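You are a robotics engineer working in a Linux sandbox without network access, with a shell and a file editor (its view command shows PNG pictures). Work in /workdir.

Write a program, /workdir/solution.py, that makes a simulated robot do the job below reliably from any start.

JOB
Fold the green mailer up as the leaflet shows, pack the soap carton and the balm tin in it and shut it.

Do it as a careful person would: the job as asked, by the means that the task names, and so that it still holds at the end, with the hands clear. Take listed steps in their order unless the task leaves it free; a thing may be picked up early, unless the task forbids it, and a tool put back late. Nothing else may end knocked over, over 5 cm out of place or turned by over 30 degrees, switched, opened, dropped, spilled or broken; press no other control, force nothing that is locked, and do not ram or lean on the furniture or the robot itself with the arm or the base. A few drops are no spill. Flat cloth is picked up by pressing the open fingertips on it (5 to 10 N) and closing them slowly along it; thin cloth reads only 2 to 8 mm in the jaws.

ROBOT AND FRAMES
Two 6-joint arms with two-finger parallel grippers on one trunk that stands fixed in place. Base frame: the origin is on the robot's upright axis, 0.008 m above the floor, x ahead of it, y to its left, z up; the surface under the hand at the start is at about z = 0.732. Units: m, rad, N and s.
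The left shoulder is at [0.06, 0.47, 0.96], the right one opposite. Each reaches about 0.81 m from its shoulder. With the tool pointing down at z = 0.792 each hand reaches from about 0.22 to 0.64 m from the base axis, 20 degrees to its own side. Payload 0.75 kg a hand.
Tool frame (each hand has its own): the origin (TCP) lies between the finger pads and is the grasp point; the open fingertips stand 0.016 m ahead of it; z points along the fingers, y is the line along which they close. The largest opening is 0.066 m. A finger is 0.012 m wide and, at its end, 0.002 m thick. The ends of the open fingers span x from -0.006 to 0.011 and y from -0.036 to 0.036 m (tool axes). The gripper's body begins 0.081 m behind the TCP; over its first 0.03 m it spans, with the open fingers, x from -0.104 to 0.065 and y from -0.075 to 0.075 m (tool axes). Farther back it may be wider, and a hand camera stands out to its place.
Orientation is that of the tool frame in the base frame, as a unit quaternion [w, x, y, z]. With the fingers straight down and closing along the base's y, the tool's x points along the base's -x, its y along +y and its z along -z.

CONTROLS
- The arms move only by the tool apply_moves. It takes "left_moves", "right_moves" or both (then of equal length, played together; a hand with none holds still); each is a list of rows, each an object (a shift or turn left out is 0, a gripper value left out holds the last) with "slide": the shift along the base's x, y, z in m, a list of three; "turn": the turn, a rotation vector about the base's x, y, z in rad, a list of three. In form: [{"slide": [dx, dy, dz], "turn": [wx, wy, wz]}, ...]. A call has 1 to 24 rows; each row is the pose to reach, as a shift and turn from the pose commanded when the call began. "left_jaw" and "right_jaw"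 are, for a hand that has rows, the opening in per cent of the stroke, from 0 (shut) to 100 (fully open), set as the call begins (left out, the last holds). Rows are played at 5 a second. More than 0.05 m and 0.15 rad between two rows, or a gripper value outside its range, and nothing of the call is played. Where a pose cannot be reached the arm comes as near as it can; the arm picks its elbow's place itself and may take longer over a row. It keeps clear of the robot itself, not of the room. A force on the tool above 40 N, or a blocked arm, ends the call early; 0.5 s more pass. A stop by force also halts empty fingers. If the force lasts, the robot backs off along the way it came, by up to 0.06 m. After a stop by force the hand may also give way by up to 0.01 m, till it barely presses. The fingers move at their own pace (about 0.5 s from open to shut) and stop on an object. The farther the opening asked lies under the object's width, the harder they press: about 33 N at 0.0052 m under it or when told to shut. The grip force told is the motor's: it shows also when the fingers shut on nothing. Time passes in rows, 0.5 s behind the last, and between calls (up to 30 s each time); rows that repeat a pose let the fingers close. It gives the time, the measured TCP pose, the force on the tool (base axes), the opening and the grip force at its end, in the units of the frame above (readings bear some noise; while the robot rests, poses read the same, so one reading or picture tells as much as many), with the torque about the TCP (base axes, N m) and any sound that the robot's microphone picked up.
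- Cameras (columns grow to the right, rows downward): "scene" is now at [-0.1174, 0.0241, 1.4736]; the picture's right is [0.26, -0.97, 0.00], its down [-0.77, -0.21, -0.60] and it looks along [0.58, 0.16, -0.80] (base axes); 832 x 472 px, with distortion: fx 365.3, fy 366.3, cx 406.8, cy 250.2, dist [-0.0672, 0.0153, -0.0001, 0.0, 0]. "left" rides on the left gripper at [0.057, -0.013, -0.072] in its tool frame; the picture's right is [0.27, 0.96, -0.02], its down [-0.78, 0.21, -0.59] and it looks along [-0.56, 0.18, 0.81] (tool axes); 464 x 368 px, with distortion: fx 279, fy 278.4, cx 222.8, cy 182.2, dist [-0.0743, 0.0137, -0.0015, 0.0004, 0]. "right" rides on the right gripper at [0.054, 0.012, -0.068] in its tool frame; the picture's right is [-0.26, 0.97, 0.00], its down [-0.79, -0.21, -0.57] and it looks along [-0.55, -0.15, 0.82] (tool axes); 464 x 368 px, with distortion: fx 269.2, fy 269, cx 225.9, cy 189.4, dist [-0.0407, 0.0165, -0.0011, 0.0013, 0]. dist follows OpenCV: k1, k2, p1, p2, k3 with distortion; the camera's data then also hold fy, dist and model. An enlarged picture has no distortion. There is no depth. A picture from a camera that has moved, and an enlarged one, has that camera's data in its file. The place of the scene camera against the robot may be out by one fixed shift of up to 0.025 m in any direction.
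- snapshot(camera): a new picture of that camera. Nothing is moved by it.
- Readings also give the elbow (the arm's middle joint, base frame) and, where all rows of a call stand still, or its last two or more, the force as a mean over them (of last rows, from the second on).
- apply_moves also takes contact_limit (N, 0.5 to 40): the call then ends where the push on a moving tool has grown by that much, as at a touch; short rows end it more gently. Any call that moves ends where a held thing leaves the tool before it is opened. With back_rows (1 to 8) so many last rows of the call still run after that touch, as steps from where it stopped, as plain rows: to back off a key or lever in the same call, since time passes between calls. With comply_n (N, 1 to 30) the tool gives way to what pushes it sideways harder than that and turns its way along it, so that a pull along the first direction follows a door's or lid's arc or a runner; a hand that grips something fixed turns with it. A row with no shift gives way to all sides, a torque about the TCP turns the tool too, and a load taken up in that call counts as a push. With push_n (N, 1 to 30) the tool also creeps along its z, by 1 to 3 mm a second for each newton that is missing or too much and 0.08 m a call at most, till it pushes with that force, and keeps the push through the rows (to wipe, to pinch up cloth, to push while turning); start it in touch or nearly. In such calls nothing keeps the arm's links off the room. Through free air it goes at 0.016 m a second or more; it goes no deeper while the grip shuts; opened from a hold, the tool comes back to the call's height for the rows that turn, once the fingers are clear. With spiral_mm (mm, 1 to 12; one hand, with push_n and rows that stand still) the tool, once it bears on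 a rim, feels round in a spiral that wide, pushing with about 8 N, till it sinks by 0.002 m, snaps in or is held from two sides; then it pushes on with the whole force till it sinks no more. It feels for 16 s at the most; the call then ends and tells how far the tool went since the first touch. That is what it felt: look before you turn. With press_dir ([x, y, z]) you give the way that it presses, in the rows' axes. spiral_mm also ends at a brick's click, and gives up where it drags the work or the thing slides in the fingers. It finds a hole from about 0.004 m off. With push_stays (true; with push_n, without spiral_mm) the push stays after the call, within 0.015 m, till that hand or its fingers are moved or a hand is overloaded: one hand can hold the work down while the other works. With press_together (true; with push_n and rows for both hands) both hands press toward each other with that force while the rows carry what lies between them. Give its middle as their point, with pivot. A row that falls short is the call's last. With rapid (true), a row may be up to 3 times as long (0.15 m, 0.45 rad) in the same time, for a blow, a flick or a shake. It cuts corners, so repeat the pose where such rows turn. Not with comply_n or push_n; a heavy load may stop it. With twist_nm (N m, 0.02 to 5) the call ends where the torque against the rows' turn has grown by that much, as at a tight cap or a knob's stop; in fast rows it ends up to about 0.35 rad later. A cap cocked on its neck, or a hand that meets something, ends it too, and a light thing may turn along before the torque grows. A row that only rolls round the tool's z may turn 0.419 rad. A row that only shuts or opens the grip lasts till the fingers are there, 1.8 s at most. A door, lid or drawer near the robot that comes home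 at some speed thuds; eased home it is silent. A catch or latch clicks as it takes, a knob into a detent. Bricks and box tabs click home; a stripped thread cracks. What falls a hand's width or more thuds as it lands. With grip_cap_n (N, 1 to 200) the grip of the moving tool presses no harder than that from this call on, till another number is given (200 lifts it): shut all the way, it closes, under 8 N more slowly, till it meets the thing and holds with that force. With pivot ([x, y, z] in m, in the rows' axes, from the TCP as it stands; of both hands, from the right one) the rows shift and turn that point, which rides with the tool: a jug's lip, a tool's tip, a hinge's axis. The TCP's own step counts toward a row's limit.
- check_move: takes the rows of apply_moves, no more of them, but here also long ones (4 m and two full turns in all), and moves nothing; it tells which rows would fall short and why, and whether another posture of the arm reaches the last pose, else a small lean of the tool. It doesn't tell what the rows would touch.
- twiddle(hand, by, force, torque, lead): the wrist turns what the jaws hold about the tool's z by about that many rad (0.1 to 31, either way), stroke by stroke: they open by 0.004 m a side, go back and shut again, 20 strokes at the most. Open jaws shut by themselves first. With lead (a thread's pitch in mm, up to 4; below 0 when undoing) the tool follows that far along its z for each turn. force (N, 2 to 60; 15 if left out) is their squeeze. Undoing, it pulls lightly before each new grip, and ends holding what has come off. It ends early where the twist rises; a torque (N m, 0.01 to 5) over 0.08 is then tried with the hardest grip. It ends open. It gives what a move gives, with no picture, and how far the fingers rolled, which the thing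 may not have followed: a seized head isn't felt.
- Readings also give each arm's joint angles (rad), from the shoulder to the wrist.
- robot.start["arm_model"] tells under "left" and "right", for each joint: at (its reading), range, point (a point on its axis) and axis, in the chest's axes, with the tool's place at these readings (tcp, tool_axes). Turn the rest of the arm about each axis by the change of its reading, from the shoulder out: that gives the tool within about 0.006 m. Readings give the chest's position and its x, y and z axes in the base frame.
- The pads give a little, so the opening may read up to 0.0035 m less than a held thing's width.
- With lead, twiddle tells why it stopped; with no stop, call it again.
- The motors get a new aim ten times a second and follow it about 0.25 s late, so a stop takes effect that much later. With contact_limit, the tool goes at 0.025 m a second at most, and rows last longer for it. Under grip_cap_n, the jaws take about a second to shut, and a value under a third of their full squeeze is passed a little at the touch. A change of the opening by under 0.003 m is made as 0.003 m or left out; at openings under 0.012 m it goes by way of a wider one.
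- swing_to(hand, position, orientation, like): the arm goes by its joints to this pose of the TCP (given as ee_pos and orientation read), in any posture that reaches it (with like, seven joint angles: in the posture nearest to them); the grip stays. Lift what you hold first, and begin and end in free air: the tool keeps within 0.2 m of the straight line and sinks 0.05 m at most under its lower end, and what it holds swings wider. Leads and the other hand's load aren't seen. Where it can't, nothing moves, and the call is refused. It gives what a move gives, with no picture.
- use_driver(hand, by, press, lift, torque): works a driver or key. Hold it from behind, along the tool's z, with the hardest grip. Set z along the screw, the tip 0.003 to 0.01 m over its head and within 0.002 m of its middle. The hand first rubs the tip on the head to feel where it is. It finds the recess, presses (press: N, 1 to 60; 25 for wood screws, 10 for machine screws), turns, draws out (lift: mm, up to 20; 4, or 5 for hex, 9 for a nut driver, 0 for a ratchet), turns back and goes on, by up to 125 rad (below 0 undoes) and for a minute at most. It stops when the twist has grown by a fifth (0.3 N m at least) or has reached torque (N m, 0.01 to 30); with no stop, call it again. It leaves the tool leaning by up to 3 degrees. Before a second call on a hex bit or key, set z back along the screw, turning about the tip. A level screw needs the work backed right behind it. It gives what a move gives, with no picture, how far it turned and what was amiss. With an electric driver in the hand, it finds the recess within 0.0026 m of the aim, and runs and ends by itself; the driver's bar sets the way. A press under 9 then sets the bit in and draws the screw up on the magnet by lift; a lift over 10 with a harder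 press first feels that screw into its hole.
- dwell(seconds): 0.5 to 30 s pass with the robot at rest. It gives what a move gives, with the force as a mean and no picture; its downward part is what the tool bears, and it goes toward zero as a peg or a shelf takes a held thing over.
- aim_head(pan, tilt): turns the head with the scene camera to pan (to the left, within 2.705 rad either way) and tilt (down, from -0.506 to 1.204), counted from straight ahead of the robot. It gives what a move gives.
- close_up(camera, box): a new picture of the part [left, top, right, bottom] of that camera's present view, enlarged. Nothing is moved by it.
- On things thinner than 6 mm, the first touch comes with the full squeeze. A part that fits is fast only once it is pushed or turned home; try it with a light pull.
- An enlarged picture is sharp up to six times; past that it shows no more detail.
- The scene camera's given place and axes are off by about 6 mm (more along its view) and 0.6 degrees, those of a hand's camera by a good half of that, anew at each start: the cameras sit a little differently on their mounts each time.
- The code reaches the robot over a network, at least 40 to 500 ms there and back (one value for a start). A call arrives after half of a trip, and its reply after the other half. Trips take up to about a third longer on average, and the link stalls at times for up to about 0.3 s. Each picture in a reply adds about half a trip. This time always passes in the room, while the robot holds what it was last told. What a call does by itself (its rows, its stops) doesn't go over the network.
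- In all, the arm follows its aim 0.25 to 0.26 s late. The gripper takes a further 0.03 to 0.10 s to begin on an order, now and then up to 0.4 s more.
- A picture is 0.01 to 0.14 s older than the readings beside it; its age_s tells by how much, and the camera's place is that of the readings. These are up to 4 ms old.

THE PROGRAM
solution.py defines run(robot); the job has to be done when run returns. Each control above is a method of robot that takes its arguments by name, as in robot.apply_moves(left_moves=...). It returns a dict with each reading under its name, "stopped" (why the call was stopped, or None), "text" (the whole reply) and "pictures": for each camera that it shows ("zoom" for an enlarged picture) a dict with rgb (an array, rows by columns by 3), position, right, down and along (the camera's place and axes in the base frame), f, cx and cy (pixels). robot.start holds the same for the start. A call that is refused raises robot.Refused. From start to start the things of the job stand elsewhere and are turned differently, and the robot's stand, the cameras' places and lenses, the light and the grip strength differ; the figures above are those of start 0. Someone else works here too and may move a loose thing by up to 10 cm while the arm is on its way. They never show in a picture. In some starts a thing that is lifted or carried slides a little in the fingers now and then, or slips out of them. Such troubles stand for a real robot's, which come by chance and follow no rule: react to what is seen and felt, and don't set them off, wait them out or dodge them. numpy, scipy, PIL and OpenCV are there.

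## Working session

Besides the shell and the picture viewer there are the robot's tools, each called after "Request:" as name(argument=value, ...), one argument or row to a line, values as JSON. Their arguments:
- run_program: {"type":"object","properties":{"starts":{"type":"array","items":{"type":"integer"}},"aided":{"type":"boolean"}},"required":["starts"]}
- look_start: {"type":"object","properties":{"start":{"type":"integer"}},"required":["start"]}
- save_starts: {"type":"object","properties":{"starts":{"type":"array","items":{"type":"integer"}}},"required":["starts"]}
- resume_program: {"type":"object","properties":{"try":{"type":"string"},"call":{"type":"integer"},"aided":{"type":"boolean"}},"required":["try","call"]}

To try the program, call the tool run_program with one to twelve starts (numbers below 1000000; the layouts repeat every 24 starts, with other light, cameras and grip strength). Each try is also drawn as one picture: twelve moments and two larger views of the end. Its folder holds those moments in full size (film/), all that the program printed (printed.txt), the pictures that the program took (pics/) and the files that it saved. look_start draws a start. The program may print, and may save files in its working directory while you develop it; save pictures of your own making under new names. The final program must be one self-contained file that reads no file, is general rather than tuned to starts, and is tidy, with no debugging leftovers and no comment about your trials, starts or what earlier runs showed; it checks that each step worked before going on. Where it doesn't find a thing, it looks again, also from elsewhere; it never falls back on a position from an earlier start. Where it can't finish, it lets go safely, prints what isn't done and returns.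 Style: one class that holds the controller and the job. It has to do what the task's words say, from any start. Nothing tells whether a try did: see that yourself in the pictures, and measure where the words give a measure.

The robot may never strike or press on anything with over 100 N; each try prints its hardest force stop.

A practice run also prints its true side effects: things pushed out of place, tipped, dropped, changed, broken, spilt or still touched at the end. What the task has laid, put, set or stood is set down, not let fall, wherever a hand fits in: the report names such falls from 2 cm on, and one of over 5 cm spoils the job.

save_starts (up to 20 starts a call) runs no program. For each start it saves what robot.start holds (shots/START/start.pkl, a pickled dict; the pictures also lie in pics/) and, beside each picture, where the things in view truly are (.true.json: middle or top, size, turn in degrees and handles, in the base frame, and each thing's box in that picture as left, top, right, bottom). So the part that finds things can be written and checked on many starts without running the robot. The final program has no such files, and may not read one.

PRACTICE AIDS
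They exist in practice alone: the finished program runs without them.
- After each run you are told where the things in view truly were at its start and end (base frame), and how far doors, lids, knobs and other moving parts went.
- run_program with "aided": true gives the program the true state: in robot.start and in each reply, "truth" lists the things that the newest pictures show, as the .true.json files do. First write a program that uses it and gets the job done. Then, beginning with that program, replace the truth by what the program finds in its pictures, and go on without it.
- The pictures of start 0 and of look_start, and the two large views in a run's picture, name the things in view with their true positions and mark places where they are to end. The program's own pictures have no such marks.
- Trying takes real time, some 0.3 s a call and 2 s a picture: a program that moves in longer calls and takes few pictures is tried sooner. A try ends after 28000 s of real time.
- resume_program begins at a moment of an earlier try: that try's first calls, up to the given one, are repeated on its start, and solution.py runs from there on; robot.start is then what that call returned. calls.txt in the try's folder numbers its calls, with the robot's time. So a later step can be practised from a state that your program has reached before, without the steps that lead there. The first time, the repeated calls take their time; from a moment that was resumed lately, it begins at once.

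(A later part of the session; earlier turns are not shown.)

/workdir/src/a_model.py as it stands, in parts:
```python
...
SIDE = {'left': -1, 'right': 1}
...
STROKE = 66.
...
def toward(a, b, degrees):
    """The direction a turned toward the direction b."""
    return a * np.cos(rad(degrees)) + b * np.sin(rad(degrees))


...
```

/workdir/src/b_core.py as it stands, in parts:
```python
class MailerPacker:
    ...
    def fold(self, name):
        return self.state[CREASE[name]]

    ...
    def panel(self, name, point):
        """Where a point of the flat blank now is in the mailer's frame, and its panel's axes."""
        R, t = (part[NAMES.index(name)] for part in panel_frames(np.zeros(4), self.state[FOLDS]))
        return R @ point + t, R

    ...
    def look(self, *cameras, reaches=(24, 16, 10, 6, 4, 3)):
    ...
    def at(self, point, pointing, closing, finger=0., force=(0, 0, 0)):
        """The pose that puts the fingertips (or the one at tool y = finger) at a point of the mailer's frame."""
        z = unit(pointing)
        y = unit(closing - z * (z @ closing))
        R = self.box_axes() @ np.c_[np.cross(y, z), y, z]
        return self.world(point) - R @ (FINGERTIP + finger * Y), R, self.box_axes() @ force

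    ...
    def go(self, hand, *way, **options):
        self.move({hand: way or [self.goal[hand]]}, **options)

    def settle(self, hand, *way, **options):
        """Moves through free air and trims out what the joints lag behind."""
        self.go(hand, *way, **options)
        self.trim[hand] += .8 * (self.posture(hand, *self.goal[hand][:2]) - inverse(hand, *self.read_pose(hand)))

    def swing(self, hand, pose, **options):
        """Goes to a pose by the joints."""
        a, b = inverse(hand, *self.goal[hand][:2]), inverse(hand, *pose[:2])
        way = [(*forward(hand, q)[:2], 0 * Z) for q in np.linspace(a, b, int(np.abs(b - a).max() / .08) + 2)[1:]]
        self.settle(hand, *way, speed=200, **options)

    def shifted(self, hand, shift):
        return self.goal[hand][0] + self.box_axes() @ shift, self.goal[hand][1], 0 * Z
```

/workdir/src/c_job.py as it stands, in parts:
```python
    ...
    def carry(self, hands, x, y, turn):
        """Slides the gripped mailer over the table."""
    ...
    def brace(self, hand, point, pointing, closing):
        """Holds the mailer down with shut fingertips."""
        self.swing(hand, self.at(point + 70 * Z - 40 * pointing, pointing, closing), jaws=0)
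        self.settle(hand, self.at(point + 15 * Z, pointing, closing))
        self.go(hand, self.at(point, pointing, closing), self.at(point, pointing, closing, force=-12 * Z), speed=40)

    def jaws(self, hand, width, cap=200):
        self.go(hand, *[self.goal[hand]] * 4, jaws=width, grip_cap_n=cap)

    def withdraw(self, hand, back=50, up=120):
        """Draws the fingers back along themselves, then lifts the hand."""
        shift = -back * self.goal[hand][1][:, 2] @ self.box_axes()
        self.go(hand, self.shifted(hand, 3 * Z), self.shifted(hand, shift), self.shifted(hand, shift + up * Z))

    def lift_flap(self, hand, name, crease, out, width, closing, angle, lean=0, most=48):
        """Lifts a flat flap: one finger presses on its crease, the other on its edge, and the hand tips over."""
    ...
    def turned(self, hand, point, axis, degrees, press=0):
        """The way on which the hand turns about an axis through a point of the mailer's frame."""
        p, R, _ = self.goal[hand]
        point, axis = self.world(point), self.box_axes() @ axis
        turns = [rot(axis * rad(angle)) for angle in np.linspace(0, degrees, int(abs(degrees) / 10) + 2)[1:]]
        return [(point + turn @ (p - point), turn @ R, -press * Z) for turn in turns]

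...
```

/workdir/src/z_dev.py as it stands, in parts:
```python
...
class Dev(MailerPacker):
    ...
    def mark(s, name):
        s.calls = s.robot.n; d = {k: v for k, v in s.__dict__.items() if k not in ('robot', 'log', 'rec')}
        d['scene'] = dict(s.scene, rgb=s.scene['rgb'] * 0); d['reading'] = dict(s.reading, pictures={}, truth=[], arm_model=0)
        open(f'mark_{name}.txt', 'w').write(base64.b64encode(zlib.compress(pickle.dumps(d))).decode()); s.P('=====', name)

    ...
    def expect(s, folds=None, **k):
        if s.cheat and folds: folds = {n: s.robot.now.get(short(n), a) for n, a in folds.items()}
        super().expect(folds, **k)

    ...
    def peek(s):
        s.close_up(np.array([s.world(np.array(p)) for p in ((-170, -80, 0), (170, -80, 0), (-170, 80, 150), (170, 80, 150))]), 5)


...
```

```bash
cd /workdir && for j in j1 j2 j3 j6 j7 j8 j9; do echo "#### $j"; cat jobs/$j.py; done; cat dry.py lg sh.py fl.py; ls runs | tail -12
```

```text
#### j1
def job(d):
    d.verbose = False
    d.calibrate(); d.mark('cal'); d.verbose = True
    d.drag('left', np.array([0, 90, 3.]), d.local(np.array([275, 240, d.state[2]])))
    d.park('left'); d.look(); d.mark('drag')
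    h = 'left'; hinge = np.array([0, 229.5, 0]); u = Y; w = 56.5
    A = lambda tilt, z=3, F=0, gap=66: d.at(hinge + u * (w + 4 - 66) + z * Z, toward(-Z, u, tilt), u, -gap / 2, -F * Z)
    d.swing(h, A(-1.5, 50), jaws=66); d.look(h)
    d.settle(h, A(-1.5, 12), speed=50); d.look(h); d.mark('above')
    d.go(h, A(-1.5), A(-1.5, F=10), speed=30); d.look(h)
    d.go(h, A(-1.5, F=10, gap=60), jaws=40, grip_cap_n=6); g = d.opening(h); d.look(h)
    for t in (10, 25, 50): d.go(h, A(t, F=10, gap=g), speed=40)
    d.peek()
    for t in (25, 0): d.go(h, A(t, F=10, gap=g), speed=40)
    d.peek()
#### j2
def flip(d, h, hinge, u, w, sg, tilts, F=14, cap=7, speed=100, t0=-2):
    A = lambda tilt, z=3, F=0, gap=66: d.at(hinge + u * (w + 4 - 66) + z * Z, toward(-Z, u, tilt), u * sg, -sg * gap / 2, -F * Z)
    d.verbose = False
    d.swing(h, A(t0, 50), jaws=66); d.look(h)
    for t in tilts:
        d.verbose = False
        d.settle(h, A(t0, 40), A(t0, 10), speed=50)
        d.go(h, A(t0), A(t0, F=F), speed=30)
        d.verbose = True
        d.go(h, A(t0, F=F, gap=62), jaws=40, grip_cap_n=cap); g = d.opening(h); d.P('tilt', np.degrees(d.true_pose(h)[1][2, 1]) * sg)
        d.go(h, *[A(a, F=F, gap=g) for a in np.linspace(0, t, 5)[1:]], speed=speed)
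        d.go(h, A(t, 12), A(t, 60), jaws=66); d.peek()
    d.go(h, A(0, 90))


def job(d):
    flip(d, 'left', 229.5 * Y, Y, 56.5, 1, (45, 45, 45)); d.mark('tuck')
    d.expect({'tuck': 40}); d.look()
    flip(d, 'left', -163.1 * X, -X, 62.6, 1, (45, 45))
    d.expect({'left inner': 30}); d.look()
    flip(d, 'right', 163.1 * X, X, 62.6, -1, (45, 45))
#### j3
def job(d):
    h = 'left'; u = Y; sg = 1; hinge = 229.5 * Y
    d.expect({'tuck': 35}); d.look('scene', h)
    A = lambda tilt, z=3, F=0, gap=66: d.at(hinge - 3 * u + z * Z, toward(-Z, u, tilt), u * sg, -sg * gap / 2, -F * Z)
    d.settle(h, A(0, 40), A(0, 10), speed=50)
    d.go(h, A(0), A(0, F=10), speed=30)
    for k in range(4):
        for _ in range(8):
            g = max(0, d.opening(h) - 10)
            d.go(h, A(0, F=10, gap=g), A(0, F=10, gap=g), jaws=g, grip_cap_n=7)
            if d.opening(h) > g + 4 or g == 0: break
        g = d.opening(h)
        if g < 8: break
        d.go(h, *[A(a, F=10, gap=g) for a in (10, 20, 30, 40, 50)])
        d.robot.dwell(seconds=5); g = d.opening(h)
        d.go(h, *[A(a, F=5, gap=g + 25) for a in (50, 40, 30, 20, 10, 0)], jaws=min(66, g + 25))
    d.peek(); d.mark('grip')
#### j6
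def job(d):
    h = 'left'; d.cheat = not hasattr(d, 'dry')
    arc = lambda a: d.at(56.5 * Y + 1.5 * Z + 172 * toward(Y, Z, a), toward(-Z, Y, max(0, a - 40) * .3), Y)
    d.go(h, *[arc(b) for b in [*range(5, 121, 5), 120, 120, *range(115, 54, -5)]], speed=100)
    d.withdraw('right', 60, 10); d.carry(h, 395, 235, -95)
    d.brace('right', np.array([150, 0, 3.]), toward(-X, -Z, 42), -Y)
    d.jaws(h, 50); d.withdraw(h, 70, 10); d.expect({'back': 48, 'tuck': 30, 'lid': 8})
    d.mark('far'); d.verbose = False
    d.lift_flap(h, 'front', np.array([-25, -56.5, 0]), -Y, 63.5, Y, 50, most=46); d.verbose = True
    d.mark('frontup')
    d.take_wall(h, 'front', 68, 25, 90)
    d.withdraw('right', 80, 40); d.bend_wall(h, 'front', 51); d.peek(); d.robot.dwell(seconds=30); d.bend_wall(h, 'front', -51)
    d.carry(h, 375, 228, -112); d.look(); d.mark('front')
    d.take_wall('right', 'back', 50, 115, 55)
    d.jaws(h, 40); d.withdraw(h, 60, 60); d.park(h); d.look()
    d.bend_wall('right', 'back', 50); d.peek(); d.robot.dwell(seconds=30); d.bend_wall('right', 'back', -50)
    d.look(); d.mark('walls')
    d.jaws('right', 40); d.peek()
#### j7
def job(d):
    d.cheat = not hasattr(d, 'dry')
    d.expect({'front': 82})
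    d.take_wall('left', 'front', 80, 40, 50); d.jaws('right', 40); d.withdraw('right', 70, 10); d.expect({'back': 80})
    d.carry('left', 370, 228, -95); d.look(); d.mark('vise')
    d.fold_ear('right', 'back', 150); d.fold_ear('right', 'front', 150); d.withdraw('right', 30, 90); d.look(); d.mark('rears')
    d.take_wall('right', 'front', 80, 40, 48); d.jaws('left', 40); d.withdraw('left', 150, 10)
    d.fold_ear('left', 'back', 150); d.fold_ear('left', 'front', 150); d.withdraw('left', 30, 90); d.look(); d.mark('ears')
#### j8
LEAN, ROLL = 25, 1
def job(d):
    d.cheat = not hasattr(d, 'dry')
    d.expect({'back': 64})
    d.right_back(); d.go('left', d.shifted('left', 80 * Z))
    d.take_wall('left', 'front', 90, 40, 50); d.jaws('right', 40); d.withdraw('right', 150, 10); d.carry('left', 372, 230, -78); d.look(); d.mark('rb')
    d.roll_side('right'); d.peek(); d.mark('rside')
#### j9
def job(d):
    d.cheat = not hasattr(d, 'dry'); hand = 'right'; side = X
    def pose(point, slope, gap, F=0):
        pointing = toward(toward(-side, -Z, slope), Y, 25 * max(0, slope / 45 - 1))
        return d.at(point, pointing, np.cross(pointing, -Y), SIDE[hand] * gap / 2, -F * Z)
    rising = lambda angle, slope: pose(95 * side + 95 * toward(side, Z, angle), slope, 66)
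    rolling = lambda angle, slope: pose(88 * side + 66 * Z + 38 * toward(Z, -side, angle), slope, STROKE)
    d.go(hand, rising(90, 55), rolling(30, 65), rolling(60, 78), rolling(90, 90), speed=50)
    d.go(hand, rolling(115, 90), pose(57 * side + 32 * Z, 90, STROKE), speed=40)
    for gap, height in ((50, 26), (36, 24)):
        d.go(hand, *[pose(90 * side + height * Z, 90, 0)] * 3, jaws=gap, grip_cap_n=12)
    d.expect({'right outer': 89, 'right top': 50, 'right inner': 100, 'right back ear': 90, 'front': 89}); d.mark('loose')
    d.jaws('left', 40); d.withdraw('left', 70, 30); d.expect({'front': 83})
    p, R = d.panel('left back ear', np.array([-113, 95, 0])); lean = 25 - (90 - d.fold('back'))
    G = lambda b: d.at(p - b * toward(-Z, Y, lean), toward(-Z, Y, lean), X)
    d.swing('left', G(60), jaws=40); d.look('scene', 'left')
    d.settle('left', G(40)); d.go('left', G(0), speed=50); d.jaws('left', 0)
    d.go('left', *d.turned('left', 56.5 * Y + 1.5 * Z, X, 92 - d.fold('back'), 10)); d.peek(); d.mark('ear')
    for gap, height in ((24, 22), (0, 22)):
        d.go(hand, *[pose(90 * side + height * Z, 90, 0)] * 3, jaws=gap, grip_cap_n=12)
    d.go(hand, pose(90 * side + 18 * Z, 90, 0, 15), speed=30)
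    d.go(hand, pose(90 * side + 18 * Z, 90, 0)); d.jaws(hand, 0)
    d.jaws(hand, 40); d.withdraw(hand, 80, 20); d.go(hand, d.shifted(hand, 80 * X)); d.peek(); d.mark('rside')
"kinematic dry run: python3 dry.py START"
import sys,json,os,itertools,pickle; sys.path.insert(0,'/workdir'); os.chdir('/workdir/tmp')
import solution as S; from solution import *
PARTS=np.array([((-25,20),(-75,75),(90,115)),((-108,-62),(-23,23),(115,160)),((45,65),(-22,22),(88,108)),((-62,25),(-35,35),(113,240)),((-25,27),(-60,60),(50,90)),((-12,15),(-40,40),(15,50))],float)
PARTS[:,2]=16-PARTS[:,2,::-1]
PP=[np.array(list(itertools.product(*[np.linspace(a,b,max(2,int((b-a)/8))) for a,b in B]))) for B in PARTS]; PTS=np.vstack(PP); BODY=np.vstack(PP[:4])
dist=lambda P,parts:min(np.linalg.norm(P-np.clip(P,B[:,0],B[:,1]),axis=1).min() for B in parts)
class Dry:
    Refused=KeyError
    def __init__(s,i):
        s.start=pickle.load(open(f'/workdir/shots/{i}/start.pkl','rb')); s.start['truth']=json.load(open(f'/workdir/shots/{i}/pics/000_scene.true.json'))['things']; s.moved=False; s.c={}
    def apply_moves(s,**k):
        d=s.d; s.moved=True; r=dict(d.reading)
        for h in SIDE:
            if h+'_moves' not in k: continue
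            rows=k[h+'_moves']; p0=d.command[h][0]-1000*np.array(rows[-1]['slide']); R0=rot(rows[-1]['turn']).T@d.command[h][1]; w={}; q0=inverse(h,p0,R0); o=d.goal[OTHER[h]]
            for row in rows:
                p,R=p0+1000*np.array(row['slide'])-7*Z,rot(row['turn'])@R0; q=inverse(h,p,R); P=BODY@R.T+p
                for j in range(6):
                    if not JOINT_LOW[j]<q[j]<JOINT_HIGH[j]: w[f'q{j}']=round(q[j],2)
                if abs(q-q0).max()>.5: w['jump']=1
                q0=q
                if np.any((P[:,0]<180)&(P[:,2]<843)): w['deck']=1
                if P[:,2].min()<d.state[2]+8: w['table']=round(P[:,2].min()-d.state[2])
                g=dist((PTS[::3]@R.T+p-o[0])@o[1],PARTS)
                if g<15: w['hands']=min(round(g),w.get('hands',99))
            if w: print(d.robot.n+1,h,{a:float(b) for a,b in w.items()},np.degrees(q).round())
            p,R,_=forward(h,d.posture(h,*d.goal[h][:2])); r[h+'_ee_pos']=p/1000; r[h+'_orientation']=np.roll(Rotation.from_matrix(R).as_quat(),1)
            if h+'_jaw' in k: r[h+'_gripper_width']=max(.002,k[h+'_jaw']*.00066)
        return r
    def __getattr__(s,n):
        return lambda **k:dict(s.d.reading,pictures=dict(s.start['pictures'],zoom=s.start['pictures']['scene']))
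S.STIFFNESS*=1e6; r=Dry(int(sys.argv[1])); d=r.d=Dev(r); fit=d.fit_mailer
d.look=lambda *a,**k:True; d.require=lambda *a:None; d.dry=True; d.mark=lambda n:print(d.robot.n,"==",n)
job(d); print('calls',d.robot.n)
#!/bin/bash
d=$(ls -d /workdir/runs/${2:-*}_* | sort | tail -1); cut -c1-${1:-190} $d/log.txt
"sh.py RUN|last PATTERN cols width [slice]"
import sys,glob,os,cv2; sys.path.insert(0,'/workdir/dev'); from sheet import sheet
d=sorted(glob.glob('/workdir/runs/'+('*' if sys.argv[1]=='last' else sys.argv[1]+'_*')))[-1]
fs=sorted(glob.glob(d+'/'+{'fit':'fit_*','zoom':'pics/*zoom*.png','pics':'pics/*.png','film':'film/*'}.get(sys.argv[2],sys.argv[2])))
if len(sys.argv)>5: fs=eval('fs['+sys.argv[5]+']') if ':' in sys.argv[5] else [fs[int(k)] for k in sys.argv[5].split(',')]
sheet([cv2.imread(f) for f in fs],int(sys.argv[3]),int(sys.argv[4]),labels=[os.path.basename(f)[:-4] for f in fs])
"fl.py RUN slice [x0 y0 x1 y1 (fractions)] : cropped film frames"
import sys,glob,os,cv2; sys.path.insert(0,'/workdir/dev'); from sheet import sheet
d=sorted(glob.glob('/workdir/runs/'+('*' if sys.argv[1]=='last' else sys.argv[1]+'_*')))[-1]
fs=sorted(glob.glob(d+'/film/*')); fs=eval('fs['+sys.argv[2]+']'); c=[float(a) for a in sys.argv[3:7]] or [.05,.2,.6,.75]
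def crop(i): h,w=i.shape[:2]; return i[int(c[1]*h):int(c[3]*h),int(c[0]*w):int(c[2]*w)]
sheet([crop(cv2.imread(f)) for f in fs],4,390,labels=[os.path.basename(f)[:-4] for f in fs])
032_start10
033_start10
034_start10
035_start10
036_start10
037_start10
038_start10
039_start10
040_start10
041_start10
042_start10
043_start10
```

View /workdir/start0/pics/000_scene.png

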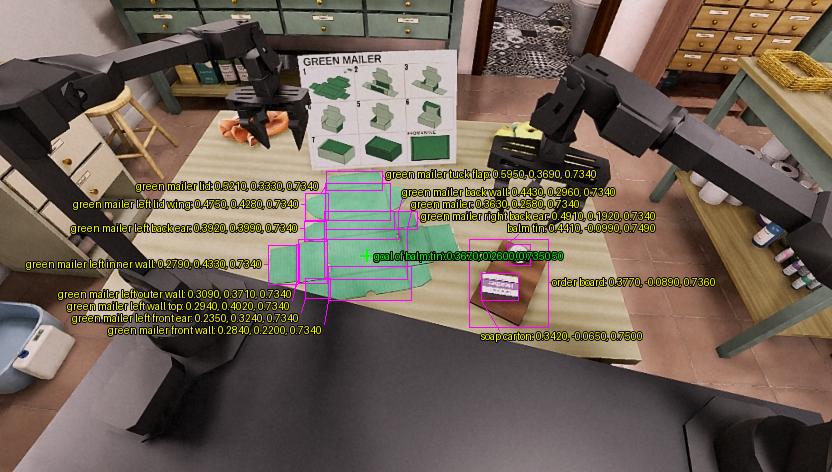

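```bash
cd /workdir && ./lg 220 | tail -30; python3 sh.py last zoom 2 640; cat runs/043_start10/printed.txt | tail -5; ls runs/043_start10
```

```text
219 r 90,9,71 e7,9,5 F17,-11,4 w65 g0 M382,155,-76,t0 LbE=85 LfE=90 RbE=98 RfE=90 Ri=25 Ro=90 Rt=65 b=77 f=89 lid=6
220 r 88,1,36 e-2,1,4 F-3,2,7 w66 g1 M380,151,-77,t0 LbE=85 LfE=90 RbE=92 RfE=90 Ri=82 Ro=90 Rt=56 b=77 f=89 lid=6
221 r 86,-1,29 e-4,-1,3 F1,-1,5 w52 g0 M380,149,-78,t1 LbE=85 LfE=90 RbE=89 RfE=89 Ri=94 Ro=89 Rt=53 b=77 f=89 lid=6
222 r 84,-3,26 e-6,-3,2 F-6,3,4 w37 g1 M379,147,-79,t1 LbE=85 LfE=90 RbE=89 RfE=89 Ri=100 Ro=89 Rt=51 b=77 f=88 lid=6
222 ===== loose
223 l -38,-60,43 e4,1,2 F-3,-4,4 w40 g0 M381,142,-79,t0 LbE=84 LfE=89 RbE=89 RfE=89 Ri=101 Ro=89 Rt=50 b=77 f=84 lid=6
224 l -85,-59,128 e2,2,4 F0,-1,-7 w40 g0 M381,141,-79,t0 LbE=84 LfE=89 RbE=89 RfE=89 Ri=100 Ro=89 Rt=50 b=78 f=84 lid=6
225 l -94,32,105 e-1,1,2 F-8,-5,2 w40 g0 M381,141,-79,t0 LbE=84 LfE=89 RbE=89 RfE=89 Ri=100 Ro=89 Rt=50 b=78 f=84 lid=6
227   fit 233/257 372,139,733,-79 f=84 b=77 lid=7 tuck=14 LfE=90? LbE=83 RfE=84? RbE=90? Ro=88 Rt=48? Ri=99? | M381,141,-79,t0 LbE=84 LfE=89 RbE=89 RfE=89 Ri=100 Ro=89 Rt=50 b=78 f=84 lid=6
228 l -92,35,83 e1,0,0 F-7,-6,3 w40 g0 M381,141,-79,t0 LbE=84 LfE=89 RbE=89 RfE=89 Ri=100 Ro=89 Rt=50 b=78 f=84 lid=6
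229 l -93,42,44 e0,-1,0 F-5,-4,4 w40 g0 M381,141,-79,t0 LbE=84 LfE=89 RbE=89 RfE=89 Ri=100 Ro=89 Rt=50 b=78 f=84
230 l -92,42,44 e1,-1,0 F-2,-2,4 w2 g30 M382,142,-78,t0 LbE=89 LfE=89 RbE=89 RfE=89 Ri=102 Ro=89 Rt=50 b=78 f=84
231 l -90,33,39 e3,0,0 F6,3,12 w2 g30 M383,142,-78,t0 LbE=88 LfE=89 RbE=89 RfE=89 Ri=100 Ro=88 Rt=51 b=92 f=83
232 ===== ear
233 r 88,-3,15 e-2,-3,-7 F-21,15,-8 w25 g1 M383,142,-78,t0 LbE=88 LfE=89 RbE=90 RfE=90 Ri=119 Ro=90 Rt=51 b=91 f=83
234 r 89,-4,15 e-1,-4,-7 F-6,3,-1 w8 g15 M383,142,-78,t1 LbE=89 LfE=89 RbE=90 RfE=90 Ri=121 Ro=90 Rt=58 b=91 f=83
235 r 89,-4,13 e-1,-4,-5 F0,0,18 w8 g16 M383,142,-78,t0 LbE=88 LfE=89 RbE=90 RfE=90 Ri=120 Ro=90 Rt=60 b=91 f=83
236 r 89,-3,15 e-1,-3,-3 F3,-4,0 w8 g16 M383,142,-77,t1 LbE=89 LfE=89 RbE=90 RfE=90 Ri=120 Ro=90 Rt=60 b=91 f=83
237 r 89,-3,15 e-1,-3,-3 F2,-3,0 w8 g16 M383,142,-77,t1 LbE=89 LfE=89 RbE=90 RfE=90 Ri=120 Ro=90 Rt=60 b=91 f=83
238 r 88,-2,15 e-2,-2,-3 F-1,0,-6 w40 g0 M384,142,-77,t0 LbE=88 LfE=89 RbE=90 RfE=90 Ri=106 Ro=90 Rt=57 b=91 f=83
239 r 92,-33,105 e2,1,-5 F-2,1,-6 w40 g0 M384,142,-77,t0 LbE=88 LfE=89 RW=-5 RbE=90 RfE=89 Ri=85 Ro=89 Rt=43 b=91
240 r 171,-34,106 e1,0,-4 F-12,10,-4 w40 g0 M384,142,-77,t0 LbE=88 LfE=89 RW=-5 RfE=89 Rt=42 b=91 f=83
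241 ===== rside
calls.txt
film
film.png
fit_227_0.jpg
fit_227_1.jpg
log.txt
mark_ear.txt
mark_loose.txt
mark_rside.txt
pics
printed.txt
rec.pkl
solution.py
```

View /workdir/tmp/m.png

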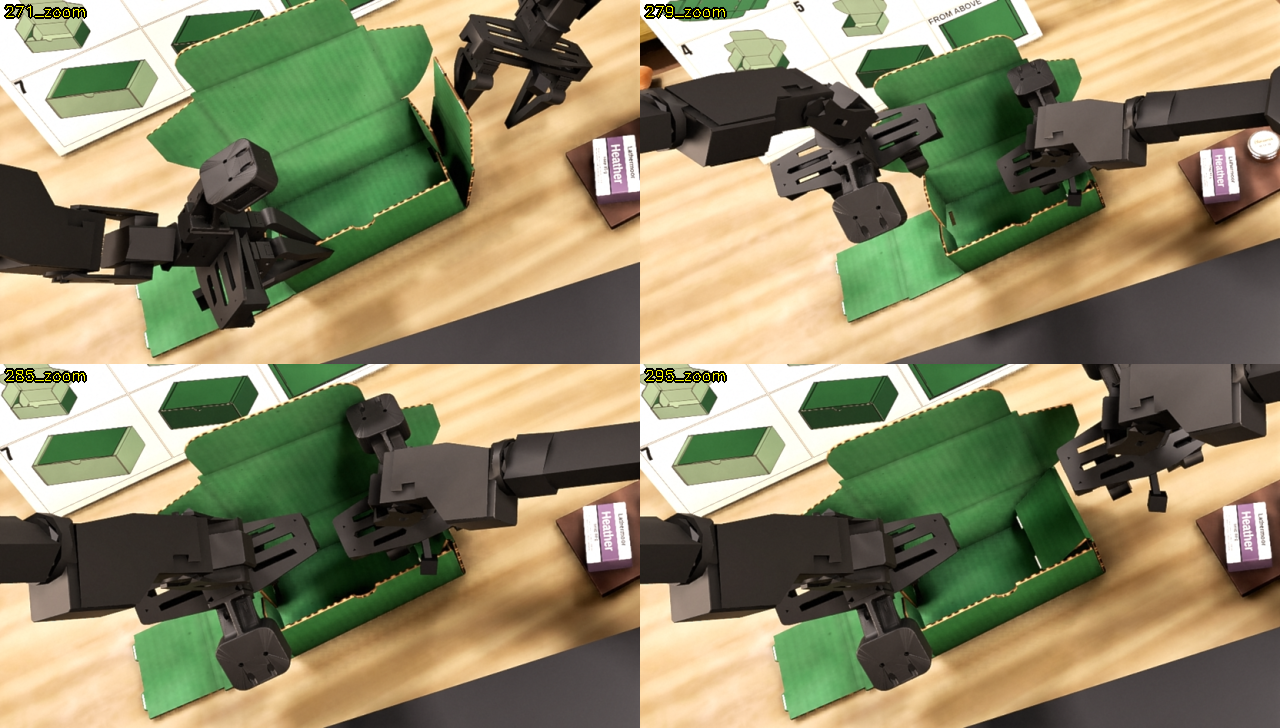

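```bash
cd /workdir && cat > jobs/j10.py <<'E'
def press_front(d, most, hold=10):
    def pose(angle, back=0):
        tilt = np.interp(angle, (60, 150), (68, 100))
        pointing = -toward(-Y, Z, tilt)
        point = 25 * X - 56.5 * Y + 1.5 * Z + 48 * toward(-Y, Z, angle) + 2 * toward(-Y, Z, angle - 90)
        return d.at(point - back * pointing, pointing, Y, -22)
    low = d.fold('front') - 18
    d.swing('left', pose(low, 70), jaws=44)
    d.settle('left', pose(low, 35))
    d.go('left', pose(low), *map(pose, np.linspace(low, 110, 6)), speed=50)
    d.go('left', *map(pose, np.linspace(110, most, 6)), speed=50)
    d.peek(); d.robot.dwell(seconds=hold)
    d.go('left', *map(pose, np.linspace(most, 70, 8)), pose(70, 70), speed=60)
    d.expect({'front': 90})


def press_back(d, most, hold=10):
    def pose(angle, x=-65):
        ahead = toward(X, -Y, np.interp(angle, (90, 140), (22, 0)))
        point = x * X + 56.5 * Y + 1.5 * Z + 50 * toward(Y, Z, angle) + 4 * toward(Y, Z, angle - 90)
        return d.at(point, toward(ahead, -Z, np.interp(angle, (80, 140), (33, 55))), np.cross(Z, ahead))
    low = d.fold('back') - 25
    d.swing('left', pose(low, -190), jaws=0)
    d.settle('left', pose(low, -120))
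    d.go('left', pose(low), *map(pose, np.linspace(low, 110, 6)), speed=50)
    d.go('left', *map(pose, np.linspace(110, most, 6)), speed=50)
    d.peek(); d.robot.dwell(seconds=hold)
    d.go('left', *map(pose, np.linspace(most, 60, 8)), pose(60, -190), speed=60)
    d.expect({'back': 90})


def job(d):
    h = 'left'; d.cheat = not hasattr(d, 'dry')
    arc = lambda a: d.at(56.5 * Y + 1.5 * Z + 172 * toward(Y, Z, a), toward(-Z, Y, max(0, a - 40) * .3), Y)
    d.go(h, *[arc(b) for b in [*range(5, 121, 5), 120]], speed=100); d.robot.dwell(seconds=15)
    d.go(h, *[arc(b) for b in range(115, 59, -5)], speed=100)
    d.withdraw('right', 60, 10); d.carry(h, 395, 235, -95)
    d.brace('right', np.array([180, 0, 3.]), toward(-X, -Z, 50), -Y)
    d.go('right', d.at(np.array([180, 0, 3.]), toward(-X, -Z, 50), -Y, force=-18 * Z))
    d.jaws(h, 50); d.withdraw(h, 70, 10); d.expect({'back': 58, 'tuck': 30, 'lid': 8})
    d.mark('far'); d.verbose = False
    d.lift_flap(h, 'front', np.array([-25, -56.5, 0]), -Y, 63.5, Y, 50, most=46); d.verbose = True
    d.mark('frontup')
    press_front(d, 156); d.mark('front')
    d.go(h, d.shifted(h, -200 * X + 30 * Z))
    press_back(d, 156); d.peek(); d.mark('walls')
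E
./mk j10 029 brace; python3 dry.py 10
```

```text
029_start10 call 74
86 == far
107 == frontup
114 == front
123 == walls
calls 123
```

Request:
resume_program(
  try="029_start10",
  call=74,
  aided=true,
)

```text
start 10: the program ran to its end; ended at 288 s after 57 calls; force stops 0; side effects: order box right inner is still touched; picture: runs/044_start10/film.png
truly, at the start (base frame, m): green mailer middle [0.331, 0.165, 0.737], turned -88.0 degrees; soap carton middle [0.331, -0.12, 0.755], turned 168.0 degrees; green mailer inside top [0.335, 0.165, 0.738], turned -88.0 degrees; balm tin middle [0.357, -0.193, 0.754], turned -92.0 degrees; order board middle [0.344, -0.174, 0.74], turned -168.0 degrees; green mailer right inner wall middle [0.337, -0.029, 0.737], turned to 0.0 degrees (shut 90.0, open 0.0); green mailer right wall top middle [0.336, 0.005, 0.737], turned to 0.0 degrees (shut 90.0, open 0.0); green mailer left outer wall middle [0.327, 0.29, 0.737], turned to -0.0 degrees (shut 90.0, open 0.0); green mailer left back ear middle [0.414, 0.283, 0.737], turned to 0.0 degrees (shut 90.0, open 0.0); green mailer back wall middle [0.419, 0.168, 0.737], turned to -0.0 degrees (shut 90.0, open 0.0); green mailer right outer wall middle [0.335, 0.04, 0.737], turned to -0.0 degrees (shut 90.0, open 0.0); green mailer left wall top middle [0.326, 0.325, 0.737], turned to 0.0 degrees (shut 90.0, open 0.0); green mailer left front ear middle [0.241, 0.277, 0.737], turned to -0.0 degrees (shut 90.0, open 0.0); green mailer front wall middle [0.243, 0.163, 0.737], turned to 0.0 degrees (shut 90.0, open 0.0); green mailer left inner wall middle [0.325, 0.359, 0.737], turned to 0.0 degrees (shut 90.0, open 0.0); green mailer right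 front ear middle [0.248, 0.048, 0.737], turned to -0.0 degrees (shut 90.0, open 0.0)
truly, at the end (base frame, m): green mailer middle [0.385, 0.233, 0.737], turned -90.0 degrees; soap carton middle [0.331, -0.12, 0.755], turned 168.0 degrees; green mailer inside top [0.389, 0.233, 0.739], turned -90.0 degrees; balm tin middle [0.357, -0.193, 0.754], turned -92.0 degrees; green mailer right inner wall middle [0.385, 0.039, 0.737], turned to 0.5 degrees (shut 90.0, open 0.0); green mailer right wall top middle [0.385, 0.073, 0.737], turned to -0.4 degrees (shut 90.0, open 0.0); green mailer right outer wall middle [0.385, 0.108, 0.737], turned to 0.0 degrees (shut 90.0, open 0.0); green mailer right front ear middle [0.322, 0.118, 0.767], turned to -10.7 degrees (shut 90.0, open 0.0); green mailer right back ear middle [0.456, 0.118, 0.763], turned to -1.5 degrees (shut 90.0, open 0.0); green mailer left back ear middle [0.455, 0.348, 0.764], turned to 1.4 degrees (shut 90.0, open 0.0); green mailer left lid wing middle [0.489, 0.338, 0.845], turned to 1.5 degrees (shut 90.0, open 0.0); green mailer left inner wall middle [0.385, 0.427, 0.737], turned to -0.0 degrees (shut 90.0, open 0.0); green mailer left wall top middle [0.385, 0.393, 0.737], turned to 0.0 degrees (shut 90.0, open 0.0); green mailer right lid wing middle [0.49, 0.128, 0.845], turned to 0.3 degrees (shut 90.0, open 0.0); green mailer left outer wall middle [0.385, 0.358, 0.737], turned to -0.0 degrees (shut 90.0, open 0.0); green mailer front wall middle [0.327, 0.233, 0.768], turned to 87.1 degrees (shut 90.0, open 0.0)
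truly, parts that move: green mailer right inner wall turns from 90 (shut) to 0 (open) degrees: 0 at the start, 0 to 1.7 on the way, 0.5 at the end; green mailer right wall top turns from 90 (shut) to 0 (open) degrees: 0 at the start, -0.4 to 3.3 on the way, -0.4 at the end; green mailer left outer wall turns from 90 (shut) to 0 (open) degrees: -0 at the start, -3 to 0.4 on the way, -0 at the end; green mailer left back ear turns from 90 (shut) to 0 (open) degrees: 0 at the start, -0.1 to 11 on the way, 1.4 at the end; green mailer back wall turns from 90 (shut) to 0 (open) degrees: -0 at the start, -0 to 112.3 on the way, 112.2 at the end; green mailer right outer wall turns from 90 (shut) to 0 (open) degrees: -0 at the start, -1.9 to 3.7 on the way, 0 at the end; green mailer left wall top turns from 90 (shut) to 0 (open) degrees: 0 at the start, 0 to 0.1 on the way, 0 at the end; green mailer left front ear turns from 90 (shut) to 0 (open) degrees: -0 at the start, -24.5 to 0.1 on the way, -10.7 at the end
```

```bash
cd /workdir && ./lg 170
```

```text
76 l -1,-30,153 e-1,-1,3 F-4,-4,15 w2 g30 M282,233,-79,t1 b=107 lid=22 tuck=-13
78 l 0,146,152 e0,3,2 F-9,-7,1 w2 g30 M284,232,-79,t0 b=51 lid=13 tuck=32
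79 r 154,-6,46 e0,-1,-5 F-10,9,-9 w0 g23 M284,232,-79,t0 b=51 lid=13 tuck=32
80 l 0,142,151 e0,-1,1 F-7,-16,-1 w2 g30 M401,233,-95,t0 b=52 lid=12 tuck=32
81 r 206,-1,99 e1,-1,-5 F-2,0,-8 w0 g24 M401,233,-95,t0 b=52 lid=12 tuck=32
82 r 179,1,22 e-1,1,4 F9,-6,5 w0 g23 M401,233,-95,t0 b=52 lid=12 tuck=32
83 r 178,0,7 e-2,0,4 F-3,3,16 w0 g24 M402,233,-95,t0 b=52 lid=12 tuck=32
84 r 178,0,6 e-2,0,3 F-1,0,20 w0 g23 M402,233,-95,t0 b=52 lid=12 tuck=32
85 l 0,143,152 e0,0,1 F-6,-14,-1 w50 g0 M402,233,-95,t0 b=52 lid=10 tuck=10
86 l 0,135,226 e0,0,-4 F1,2,-7 w50 g0 M402,233,-95,t0 b=53 lid=10 tuck=10
86 ===== far
89   fit 274/284 392,234,733,-95 b=53 lid=8 tuck=11 | M402,233,-95,t0 b=53
97   fit 269/296 391,234,733,-95 f=20 b=52 lid=9 tuck=11 | M400,234,-95,t0 b=51 f=19
106   fit 271/293 392,234,733,-95 f=37 b=51 lid=8 tuck=11 | M401,234,-95,t0 b=51 f=37
115   fit 232/271 394,234,733,-95 f=55 b=51 lid=8 tuck=11 | M402,233,-95,t0 b=51 f=55
115 ===== frontup
116 l 25,-103,103 e0,-1,1 F9,6,-4 w45 g0 M402,233,-95,t0 b=51 f=55 lid=9
117 l 24,-90,69 e-1,-2,-1 F-5,-5,4 w45 g0 M402,233,-95,t0 b=51 f=55 lid=9
118 l 27,-22,48 e2,-2,-1 F-8,-12,3 w46 g2 M403,233,-95,t0 b=51 f=106 lid=9
119 l 28,4,26 e3,-4,7 F-9,-16,18 w45 g6 M406,232,-96,t0 LfE=-9 RfE=-9 b=51 f=142 lid=9
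122 l 25,-76,119 e0,1,0 F0,2,-8 w43 g0 M406,232,-96,t0 LfE=-11 RfE=-11 b=51 f=87 lid=9
122 ===== front
123 l -173,-72,153 e2,4,4 F3,10,-3 w43 g0 M406,232,-96,t0 LfE=-11 RfE=-11 b=51 f=87
124 l -188,106,23 e2,3,3 F6,-18,8 w0 g15 M406,232,-96,t0 LfE=-11 RfE=-11
125 l -120,102,13 e0,-1,-7 F-3,20,-11 w0 g15 M406,232,-96,t0 RfE=-11 b=51 lid=9
126 l -75,53,55 e-10,9,5 F-5,16,-5 w0 g15 M403,232,-96,t7 LW=-3 LbE=8 LfE=-11 RfE=-11 Rt=3 b=107
127 l -87,29,33 e-22,16,7 F-12,8,8 w0 g15 M386,233,-90,t5 LbE=11 Lo=-3 RfE=-11 b=112
130 l -192,85,46 e-2,0,4 F5,-14,4 w0 g15 M385,233,-90,t0 RfE=-11 f=87
131 ===== walls
```

```bash
cd /workdir && ./lg 150 038 | sed -n '14,60p' | grep -v "fit" | cut -c1-130; python3 sh.py last zoom 3 430 -3:
```

```text
112 ===== frontup
113 l -25,-101,113 e0,1,1 F7,7,-2 w50 g0 M403,233,-96,t0 b=47 f=54 lid=7
116 l -26,-87,74 e-1,-1,-1 F-5,-7,3 w50 g0 M403,233,-96,t0 b=47 f=54
117 l -25,-70,37 e0,1,-1 F-5,-6,4 w50 g0 M403,233,-96,t0 b=47 f=54
118 l -25,-70,36 e0,1,-1 F-6,-7,4 w2 g30 M403,233,-96,t0 b=47 f=68
119 l -26,-58,39 e-1,-1,-2 F-5,-8,1 w2 g30 M403,233,-96,t0 b=47 f=89
120 r 208,3,91 e1,-2,-5 F-3,2,-8 w0 g23 M404,232,-96,t0 b=47 f=89
121 l -21,-27,27 e4,-1,1 F-5,-15,9 w2 g30 M406,230,-96,t1 b=35 f=138 lid=7
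124 l -23,-56,39 e2,0,-1 F6,10,-6 w2 g30 M404,231,-96,t0 b=35 f=90
125 l -23,-55,40 e2,2,0 F3,11,-6 w2 g30 M385,225,-112,t0 b=35 f=89
126 ===== front
127 r 162,123,82 e1,0,1 F16,-8,4 w50 g0 M385,225,-112,t0 b=35 f=89 lid=6
130 r 137,100,56 e-1,-2,-1 F16,-8,5 w50 g0 M385,225,-112,t0 b=35 f=89 lid=6
131 r 115,83,32 e0,2,0 F16,-7,6 w50 g0 M385,225,-112,t0 b=35 f=89 lid=6
132 r 113,82,34 e-2,1,2 F16,-7,7 w2 g30 M385,226,-112,t0 b=49 f=89 lid=6
133 r 114,55,44 e-1,-1,4 F-16,4,0 w2 g30 M385,226,-112,t0 b=89 f=88 lid=6
134 l -26,-59,40 e1,0,0 F0,0,-6 w40 g0 M386,226,-112,t0 b=89 f=83 lid=6
135 l -25,-57,162 e2,2,1 F0,0,-8 w40 g0 M386,226,-112,t0 b=89 f=83 lid=6 tuck=14
136 l -177,-126,212 e3,1,1 F-1,8,-1 w40 g0 M386,226,-112,t0 b=89 f=83 lid=6 tuck=14
138 r 114,26,33 e-1,-1,5 F14,2,13 w2 g30 M385,226,-112,t0 b=137 f=82 lid=6 tuck=14
141 r 114,57,44 e-1,0,4 F16,-4,8 w2 g29 M386,225,-111,t1 b=91 f=82 lid=6 tuck=14
142   NOFIT 106/211 376,226,733,-112 f=73 b=88 lid=7 tuck=14 | M386,225,-111,t1 b=90 f=82 lid=6 tuck=14
142 ===== walls
143 r 114,57,44 e-1,0,4 F6,-1,0 w40 g0 M386,225,-111,t0 b=80 f=82 lid=6 tuck=14
```

View /workdir/tmp/m.png

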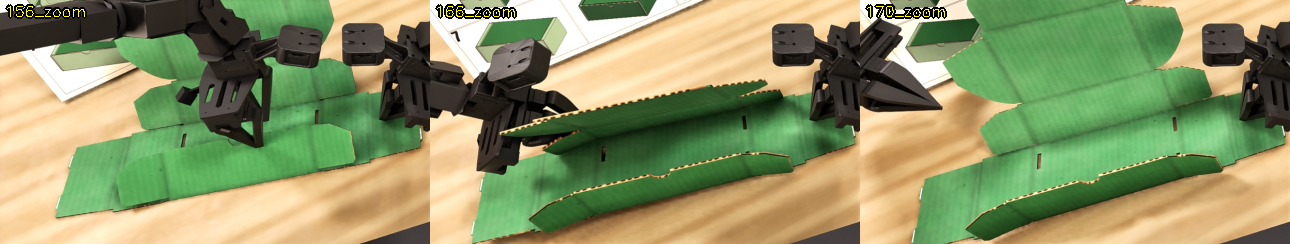

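```bash
cd /workdir && cat > jobs/j11.py <<'E'
def job(d):
    d.cheat = not hasattr(d, 'dry'); hand = 'right'; side = X
    def pose(point, slope, gap, F=0):
        pointing = toward(toward(-side, -Z, slope), Y, 25 * max(0, slope / 45 - 1))
        return d.at(point, pointing, np.cross(pointing, -Y), SIDE[hand] * gap / 2, -F * Z)
    d.expect({'back': 91, 'right top': 42, 'right inner': 85}); d.look('scene', 'right')
    d.settle(hand, pose(120 * X + 100 * Z, 50, 0), jaws=0)
    d.settle(hand, pose(80 * X + 85 * Z, 45, 0))
    for z, F in ((66, 0), (63, 4), (62, 8), (62, 14), (62, 20)):
        d.go(hand, pose(78 * X + z * Z, 45, 0, F), speed=30); d.peek()
    d.go(hand, pose(78 * X + 90 * Z, 45, 0)); d.peek()
E
./mk j11 043 rside; python3 dry.py 10
```

```text
043_start10 call 241
calls 255
```

Request:
resume_program(
  try="043_start10",
  call=241,
  aided=true,
)

```text
start 10: the program ran to its end; ended at 537 s after 16 calls; force stops 0; side effects: order box left back ear is still touched; picture: runs/045_start10/film.png
truly, at the start (base frame, m): green mailer middle [0.331, 0.165, 0.737], turned -88.0 degrees; soap carton middle [0.331, -0.12, 0.755], turned 168.0 degrees; green mailer inside top [0.335, 0.165, 0.738], turned -88.0 degrees; balm tin middle [0.357, -0.193, 0.754], turned -92.0 degrees; order board middle [0.344, -0.174, 0.74], turned -168.0 degrees; green mailer right inner wall middle [0.337, -0.029, 0.737], turned to 0.0 degrees (shut 90.0, open 0.0); green mailer right wall top middle [0.336, 0.005, 0.737], turned to 0.0 degrees (shut 90.0, open 0.0); green mailer left outer wall middle [0.327, 0.29, 0.737], turned to -0.0 degrees (shut 90.0, open 0.0); green mailer left back ear middle [0.414, 0.283, 0.737],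 turned to 0.0 degrees (shut 90.0, open 0.0); green mailer back wall middle [0.419, 0.168, 0.737], turned to -0.0 degrees (shut 90.0, open 0.0); green mailer right outer wall middle [0.335, 0.04, 0.737], turned to -0.0 degrees (shut 90.0, open 0.0); green mailer left wall top middle [0.326, 0.325, 0.737], turned to 0.0 degrees (shut 90.0, open 0.0); green mailer left front ear middle [0.241, 0.277, 0.737], turned to -0.0 degrees (shut 90.0, open 0.0); green mailer front wall middle [0.243, 0.163, 0.737], turned to 0.0 degrees (shut 90.0, open 0.0); green mailer left inner wall middle [0.325, 0.359, 0.737], turned to 0.0 degrees (shut 90.0, open 0.0); green mailer right front ear middle [0.248, 0.048, 0.737], turned to -0.0 degrees (shut 90.0, open 0.0)
truly, at the end (base frame, m): green mailer middle [0.384, 0.142, 0.737], turned -77.0 degrees; soap carton middle [0.331, -0.12, 0.755], turned 168.0 degrees; green mailer inside top [0.387, 0.143, 0.739], turned -77.0 degrees; balm tin middle [0.357, -0.193, 0.754], turned -92.0 degrees; green mailer left back ear middle [0.393, 0.237, 0.767], turned to 88.0 degrees (shut 90.0, open 0.0); green mailer right inner wall middle [0.406, 0.041, 0.805], turned to 69.9 degrees (shut 90.0, open 0.0); green mailer right lid wing middle [0.455, 0.05, 0.855], turned to -1.4 degrees (shut 90.0, open 0.0); green mailer right wall top middle [0.413, 0.013, 0.79], turned to 36.4 degrees (shut 90.0, open 0.0); green mailer left front ear middle [0.329, 0.222, 0.77], turned to 89.4 degrees (shut 90.0, open 0.0); green mailer left outer wall middle [0.356, 0.264, 0.737], turned to 0.7 degrees (shut 90.0, open 0.0); green mailer right back ear middle [0.433, 0.06, 0.767], turned to 87.8 degrees (shut 90.0, open 0.0); green mailer right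 front ear middle [0.369, 0.045, 0.77], turned to 86.7 degrees (shut 90.0, open 0.0); green mailer right outer wall middle [0.408, 0.032, 0.762], turned to 51.5 degrees (shut 90.0, open 0.0); green mailer left lid wing middle [0.409, 0.256, 0.855], turned to -0.7 degrees (shut 90.0, open 0.0); green mailer left wall top middle [0.348, 0.298, 0.738], turned to 1.2 degrees (shut 90.0, open 0.0); green mailer back wall middle [0.438, 0.154, 0.769], turned to 91.5 degrees (shut 90.0, open 0.0)
truly, parts that move: green mailer right inner wall turns from 90 (shut) to 0 (open) degrees: 0 at the start, 0 to 121.2 on the way, 69.9 at the end; green mailer right wall top turns from 90 (shut) to 0 (open) degrees: 0 at the start, 0 to 71.2 on the way, 36.4 at the end; green mailer left outer wall turns from 90 (shut) to 0 (open) degrees: -0 at the start, -0 to 0.8 on the way, 0.7 at the end; green mailer left back ear turns from 90 (shut) to 0 (open) degrees: 0 at the start, 0 to 88.8 on the way, 88 at the end; green mailer back wall turns from 90 (shut) to 0 (open) degrees: -0 at the start, -0 to 91.5 on the way, 91.5 at the end; green mailer right outer wall turns from 90 (shut) to 0 (open) degrees: -0 at the start, -0 to 90.4 on the way, 51.5 at the end; green mailer left wall top turns from 90 (shut) to 0 (open) degrees: 0 at the start, 0 to 1.2 on the way, 1.2 at the end; green mailer left front ear turns from 90 (shut) to 0 (open) degrees: -0 at the start, -0 to 89.5 on the way, 89.4 at the end
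```

```bash
cd /workdir && ./lg 170; python3 sh.py last zoom 3 430 -6:
```

```text
243   fit 138/157 375,141,733,-77 f=84 b=87 lid=7 tuck=14 LfE=90? LbE=83 RfE=84? RbE=90? Ro=88 Rt=41? Ri=85? | M384,142,-77,t0 LbE=88 LfE=89 RW=-5 RfE=89 Rt=42 b=91 f=83
244 r 122,2,100 e2,2,0 F7,-12,2 w0 g20 M384,142,-77,t0 LbE=88 LfE=89 RW=-5 RbE=90 RfE=89 Ri=81 Ro=89 Rt=40 b=91
245 r 79,-1,85 e-1,-1,0 F8,-14,4 w0 g21 M384,142,-77,t0 LbE=88 LfE=89 RW=-5 RbE=90 RfE=89 Ri=80 Ro=89 Rt=40 b=91
246 r 77,0,67 e-1,0,1 F9,-11,5 w0 g21 M384,142,-77,t0 LbE=88 LfE=89 RW=-5 RbE=90 RfE=89 Ri=79 Ro=89 Rt=40 b=91
248 r 76,1,66 e-2,1,3 F5,-10,11 w0 g21 M384,142,-77,t0 LbE=88 LfE=89 RW=-5 RbE=90 RfE=89 Ri=79 Ro=88 Rt=46 b=91
250 r 76,1,65 e-2,1,3 F2,-3,13 w0 g21 M384,142,-77,t0 LbE=88 LfE=89 RW=-5 RbE=89 RfE=89 Ri=78 Ro=88 Rt=57 b=91
252 r 77,1,64 e-1,1,2 F0,0,19 w0 g21 M384,142,-77,t0 LbE=88 LfE=89 RW=-4 RbE=89 RfE=89 Ri=74 Ro=87 Rt=62 b=91
254 r 77,1,63 e-1,1,1 F-4,8,24 w0 g21 M384,142,-77,t0 LbE=88 LfE=89 RbE=89 RfE=89 Ri=62 Ro=86 Rt=71 b=91
256 r 78,0,84 e0,0,-6 F-1,3,-7 w0 g21 M384,142,-77,t0 LbE=88 LfE=89 RbE=88 RfE=87 Ri=70 Ro=52 Rt=36 b=91
```

View /workdir/tmp/m.png

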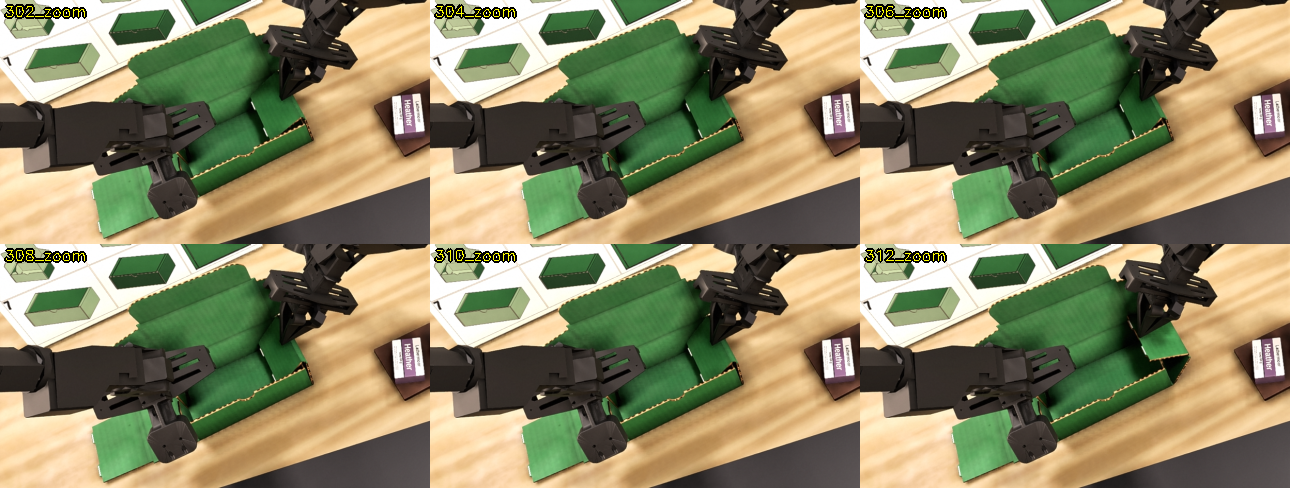

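```bash
cd /workdir && cat > jobs/j12.py <<'E'
def job(d):
    d.cheat = not hasattr(d, 'dry'); hand = 'right'; side = X
    def pose(point, slope, gap, F=0):
        pointing = toward(toward(-side, -Z, slope), Y, 25 * max(0, slope / 45 - 1))
        return d.at(point, pointing, np.cross(pointing, -Y), SIDE[hand] * gap / 2, -F * Z)
    rising = lambda angle, slope: pose(95 * side + 95 * toward(side, Z, angle), slope, 66)
    rolling = lambda angle, slope: pose(88 * side + 66 * Z + 38 * toward(Z, -side, angle), slope, STROKE)
    d.verbose = False
    d.go(hand, rising(60, 35), rising(40, 30))
    d.jaws('left', 40); d.withdraw('left', 70, 30); d.expect({'front': 83, 'right outer': 40})
    p, R = d.panel('left back ear', np.array([-113, 95, 0])); lean = 25 - (90 - d.fold('back'))
    G = lambda b: d.at(p - b * toward(-Z, Y, lean), toward(-Z, Y, lean), X)
    d.swing('left', G(60), jaws=40); d.look('scene', 'left')
    d.settle('left', G(40)); d.go('left', G(0), speed=50); d.jaws('left', 0); d.verbose = True
    d.go('left', *d.turned('left', 56.5 * Y + 1.5 * Z, X, 88 - d.fold('back'), 6)); d.mark('ear')
    d.go(hand, rising(60, 35), rising(75, 45), rising(90, 55), speed=50)
    for p in (rolling(30, 65), rolling(60, 78), rolling(90, 90), rolling(115, 90), pose(57 * side + 32 * Z, 90, STROKE)):
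        d.go(hand, p, speed=40)
    for gap, height in ((50, 26), (36, 24), (24, 24), (14, 24), (0, 24)):
        d.go(hand, *[pose(90 * side + height * Z, 90, 0)] * 3, jaws=gap)
    d.jaws(hand, 40); d.withdraw(hand, 80, 20); d.go(hand, d.shifted(hand, 80 * X)); d.peek(); d.mark('rside')
E
./mk j12 040 rightup; python3 dry.py 10
```

```text
040_start10 call 218
226 == ear
241 == rside
calls 241
```

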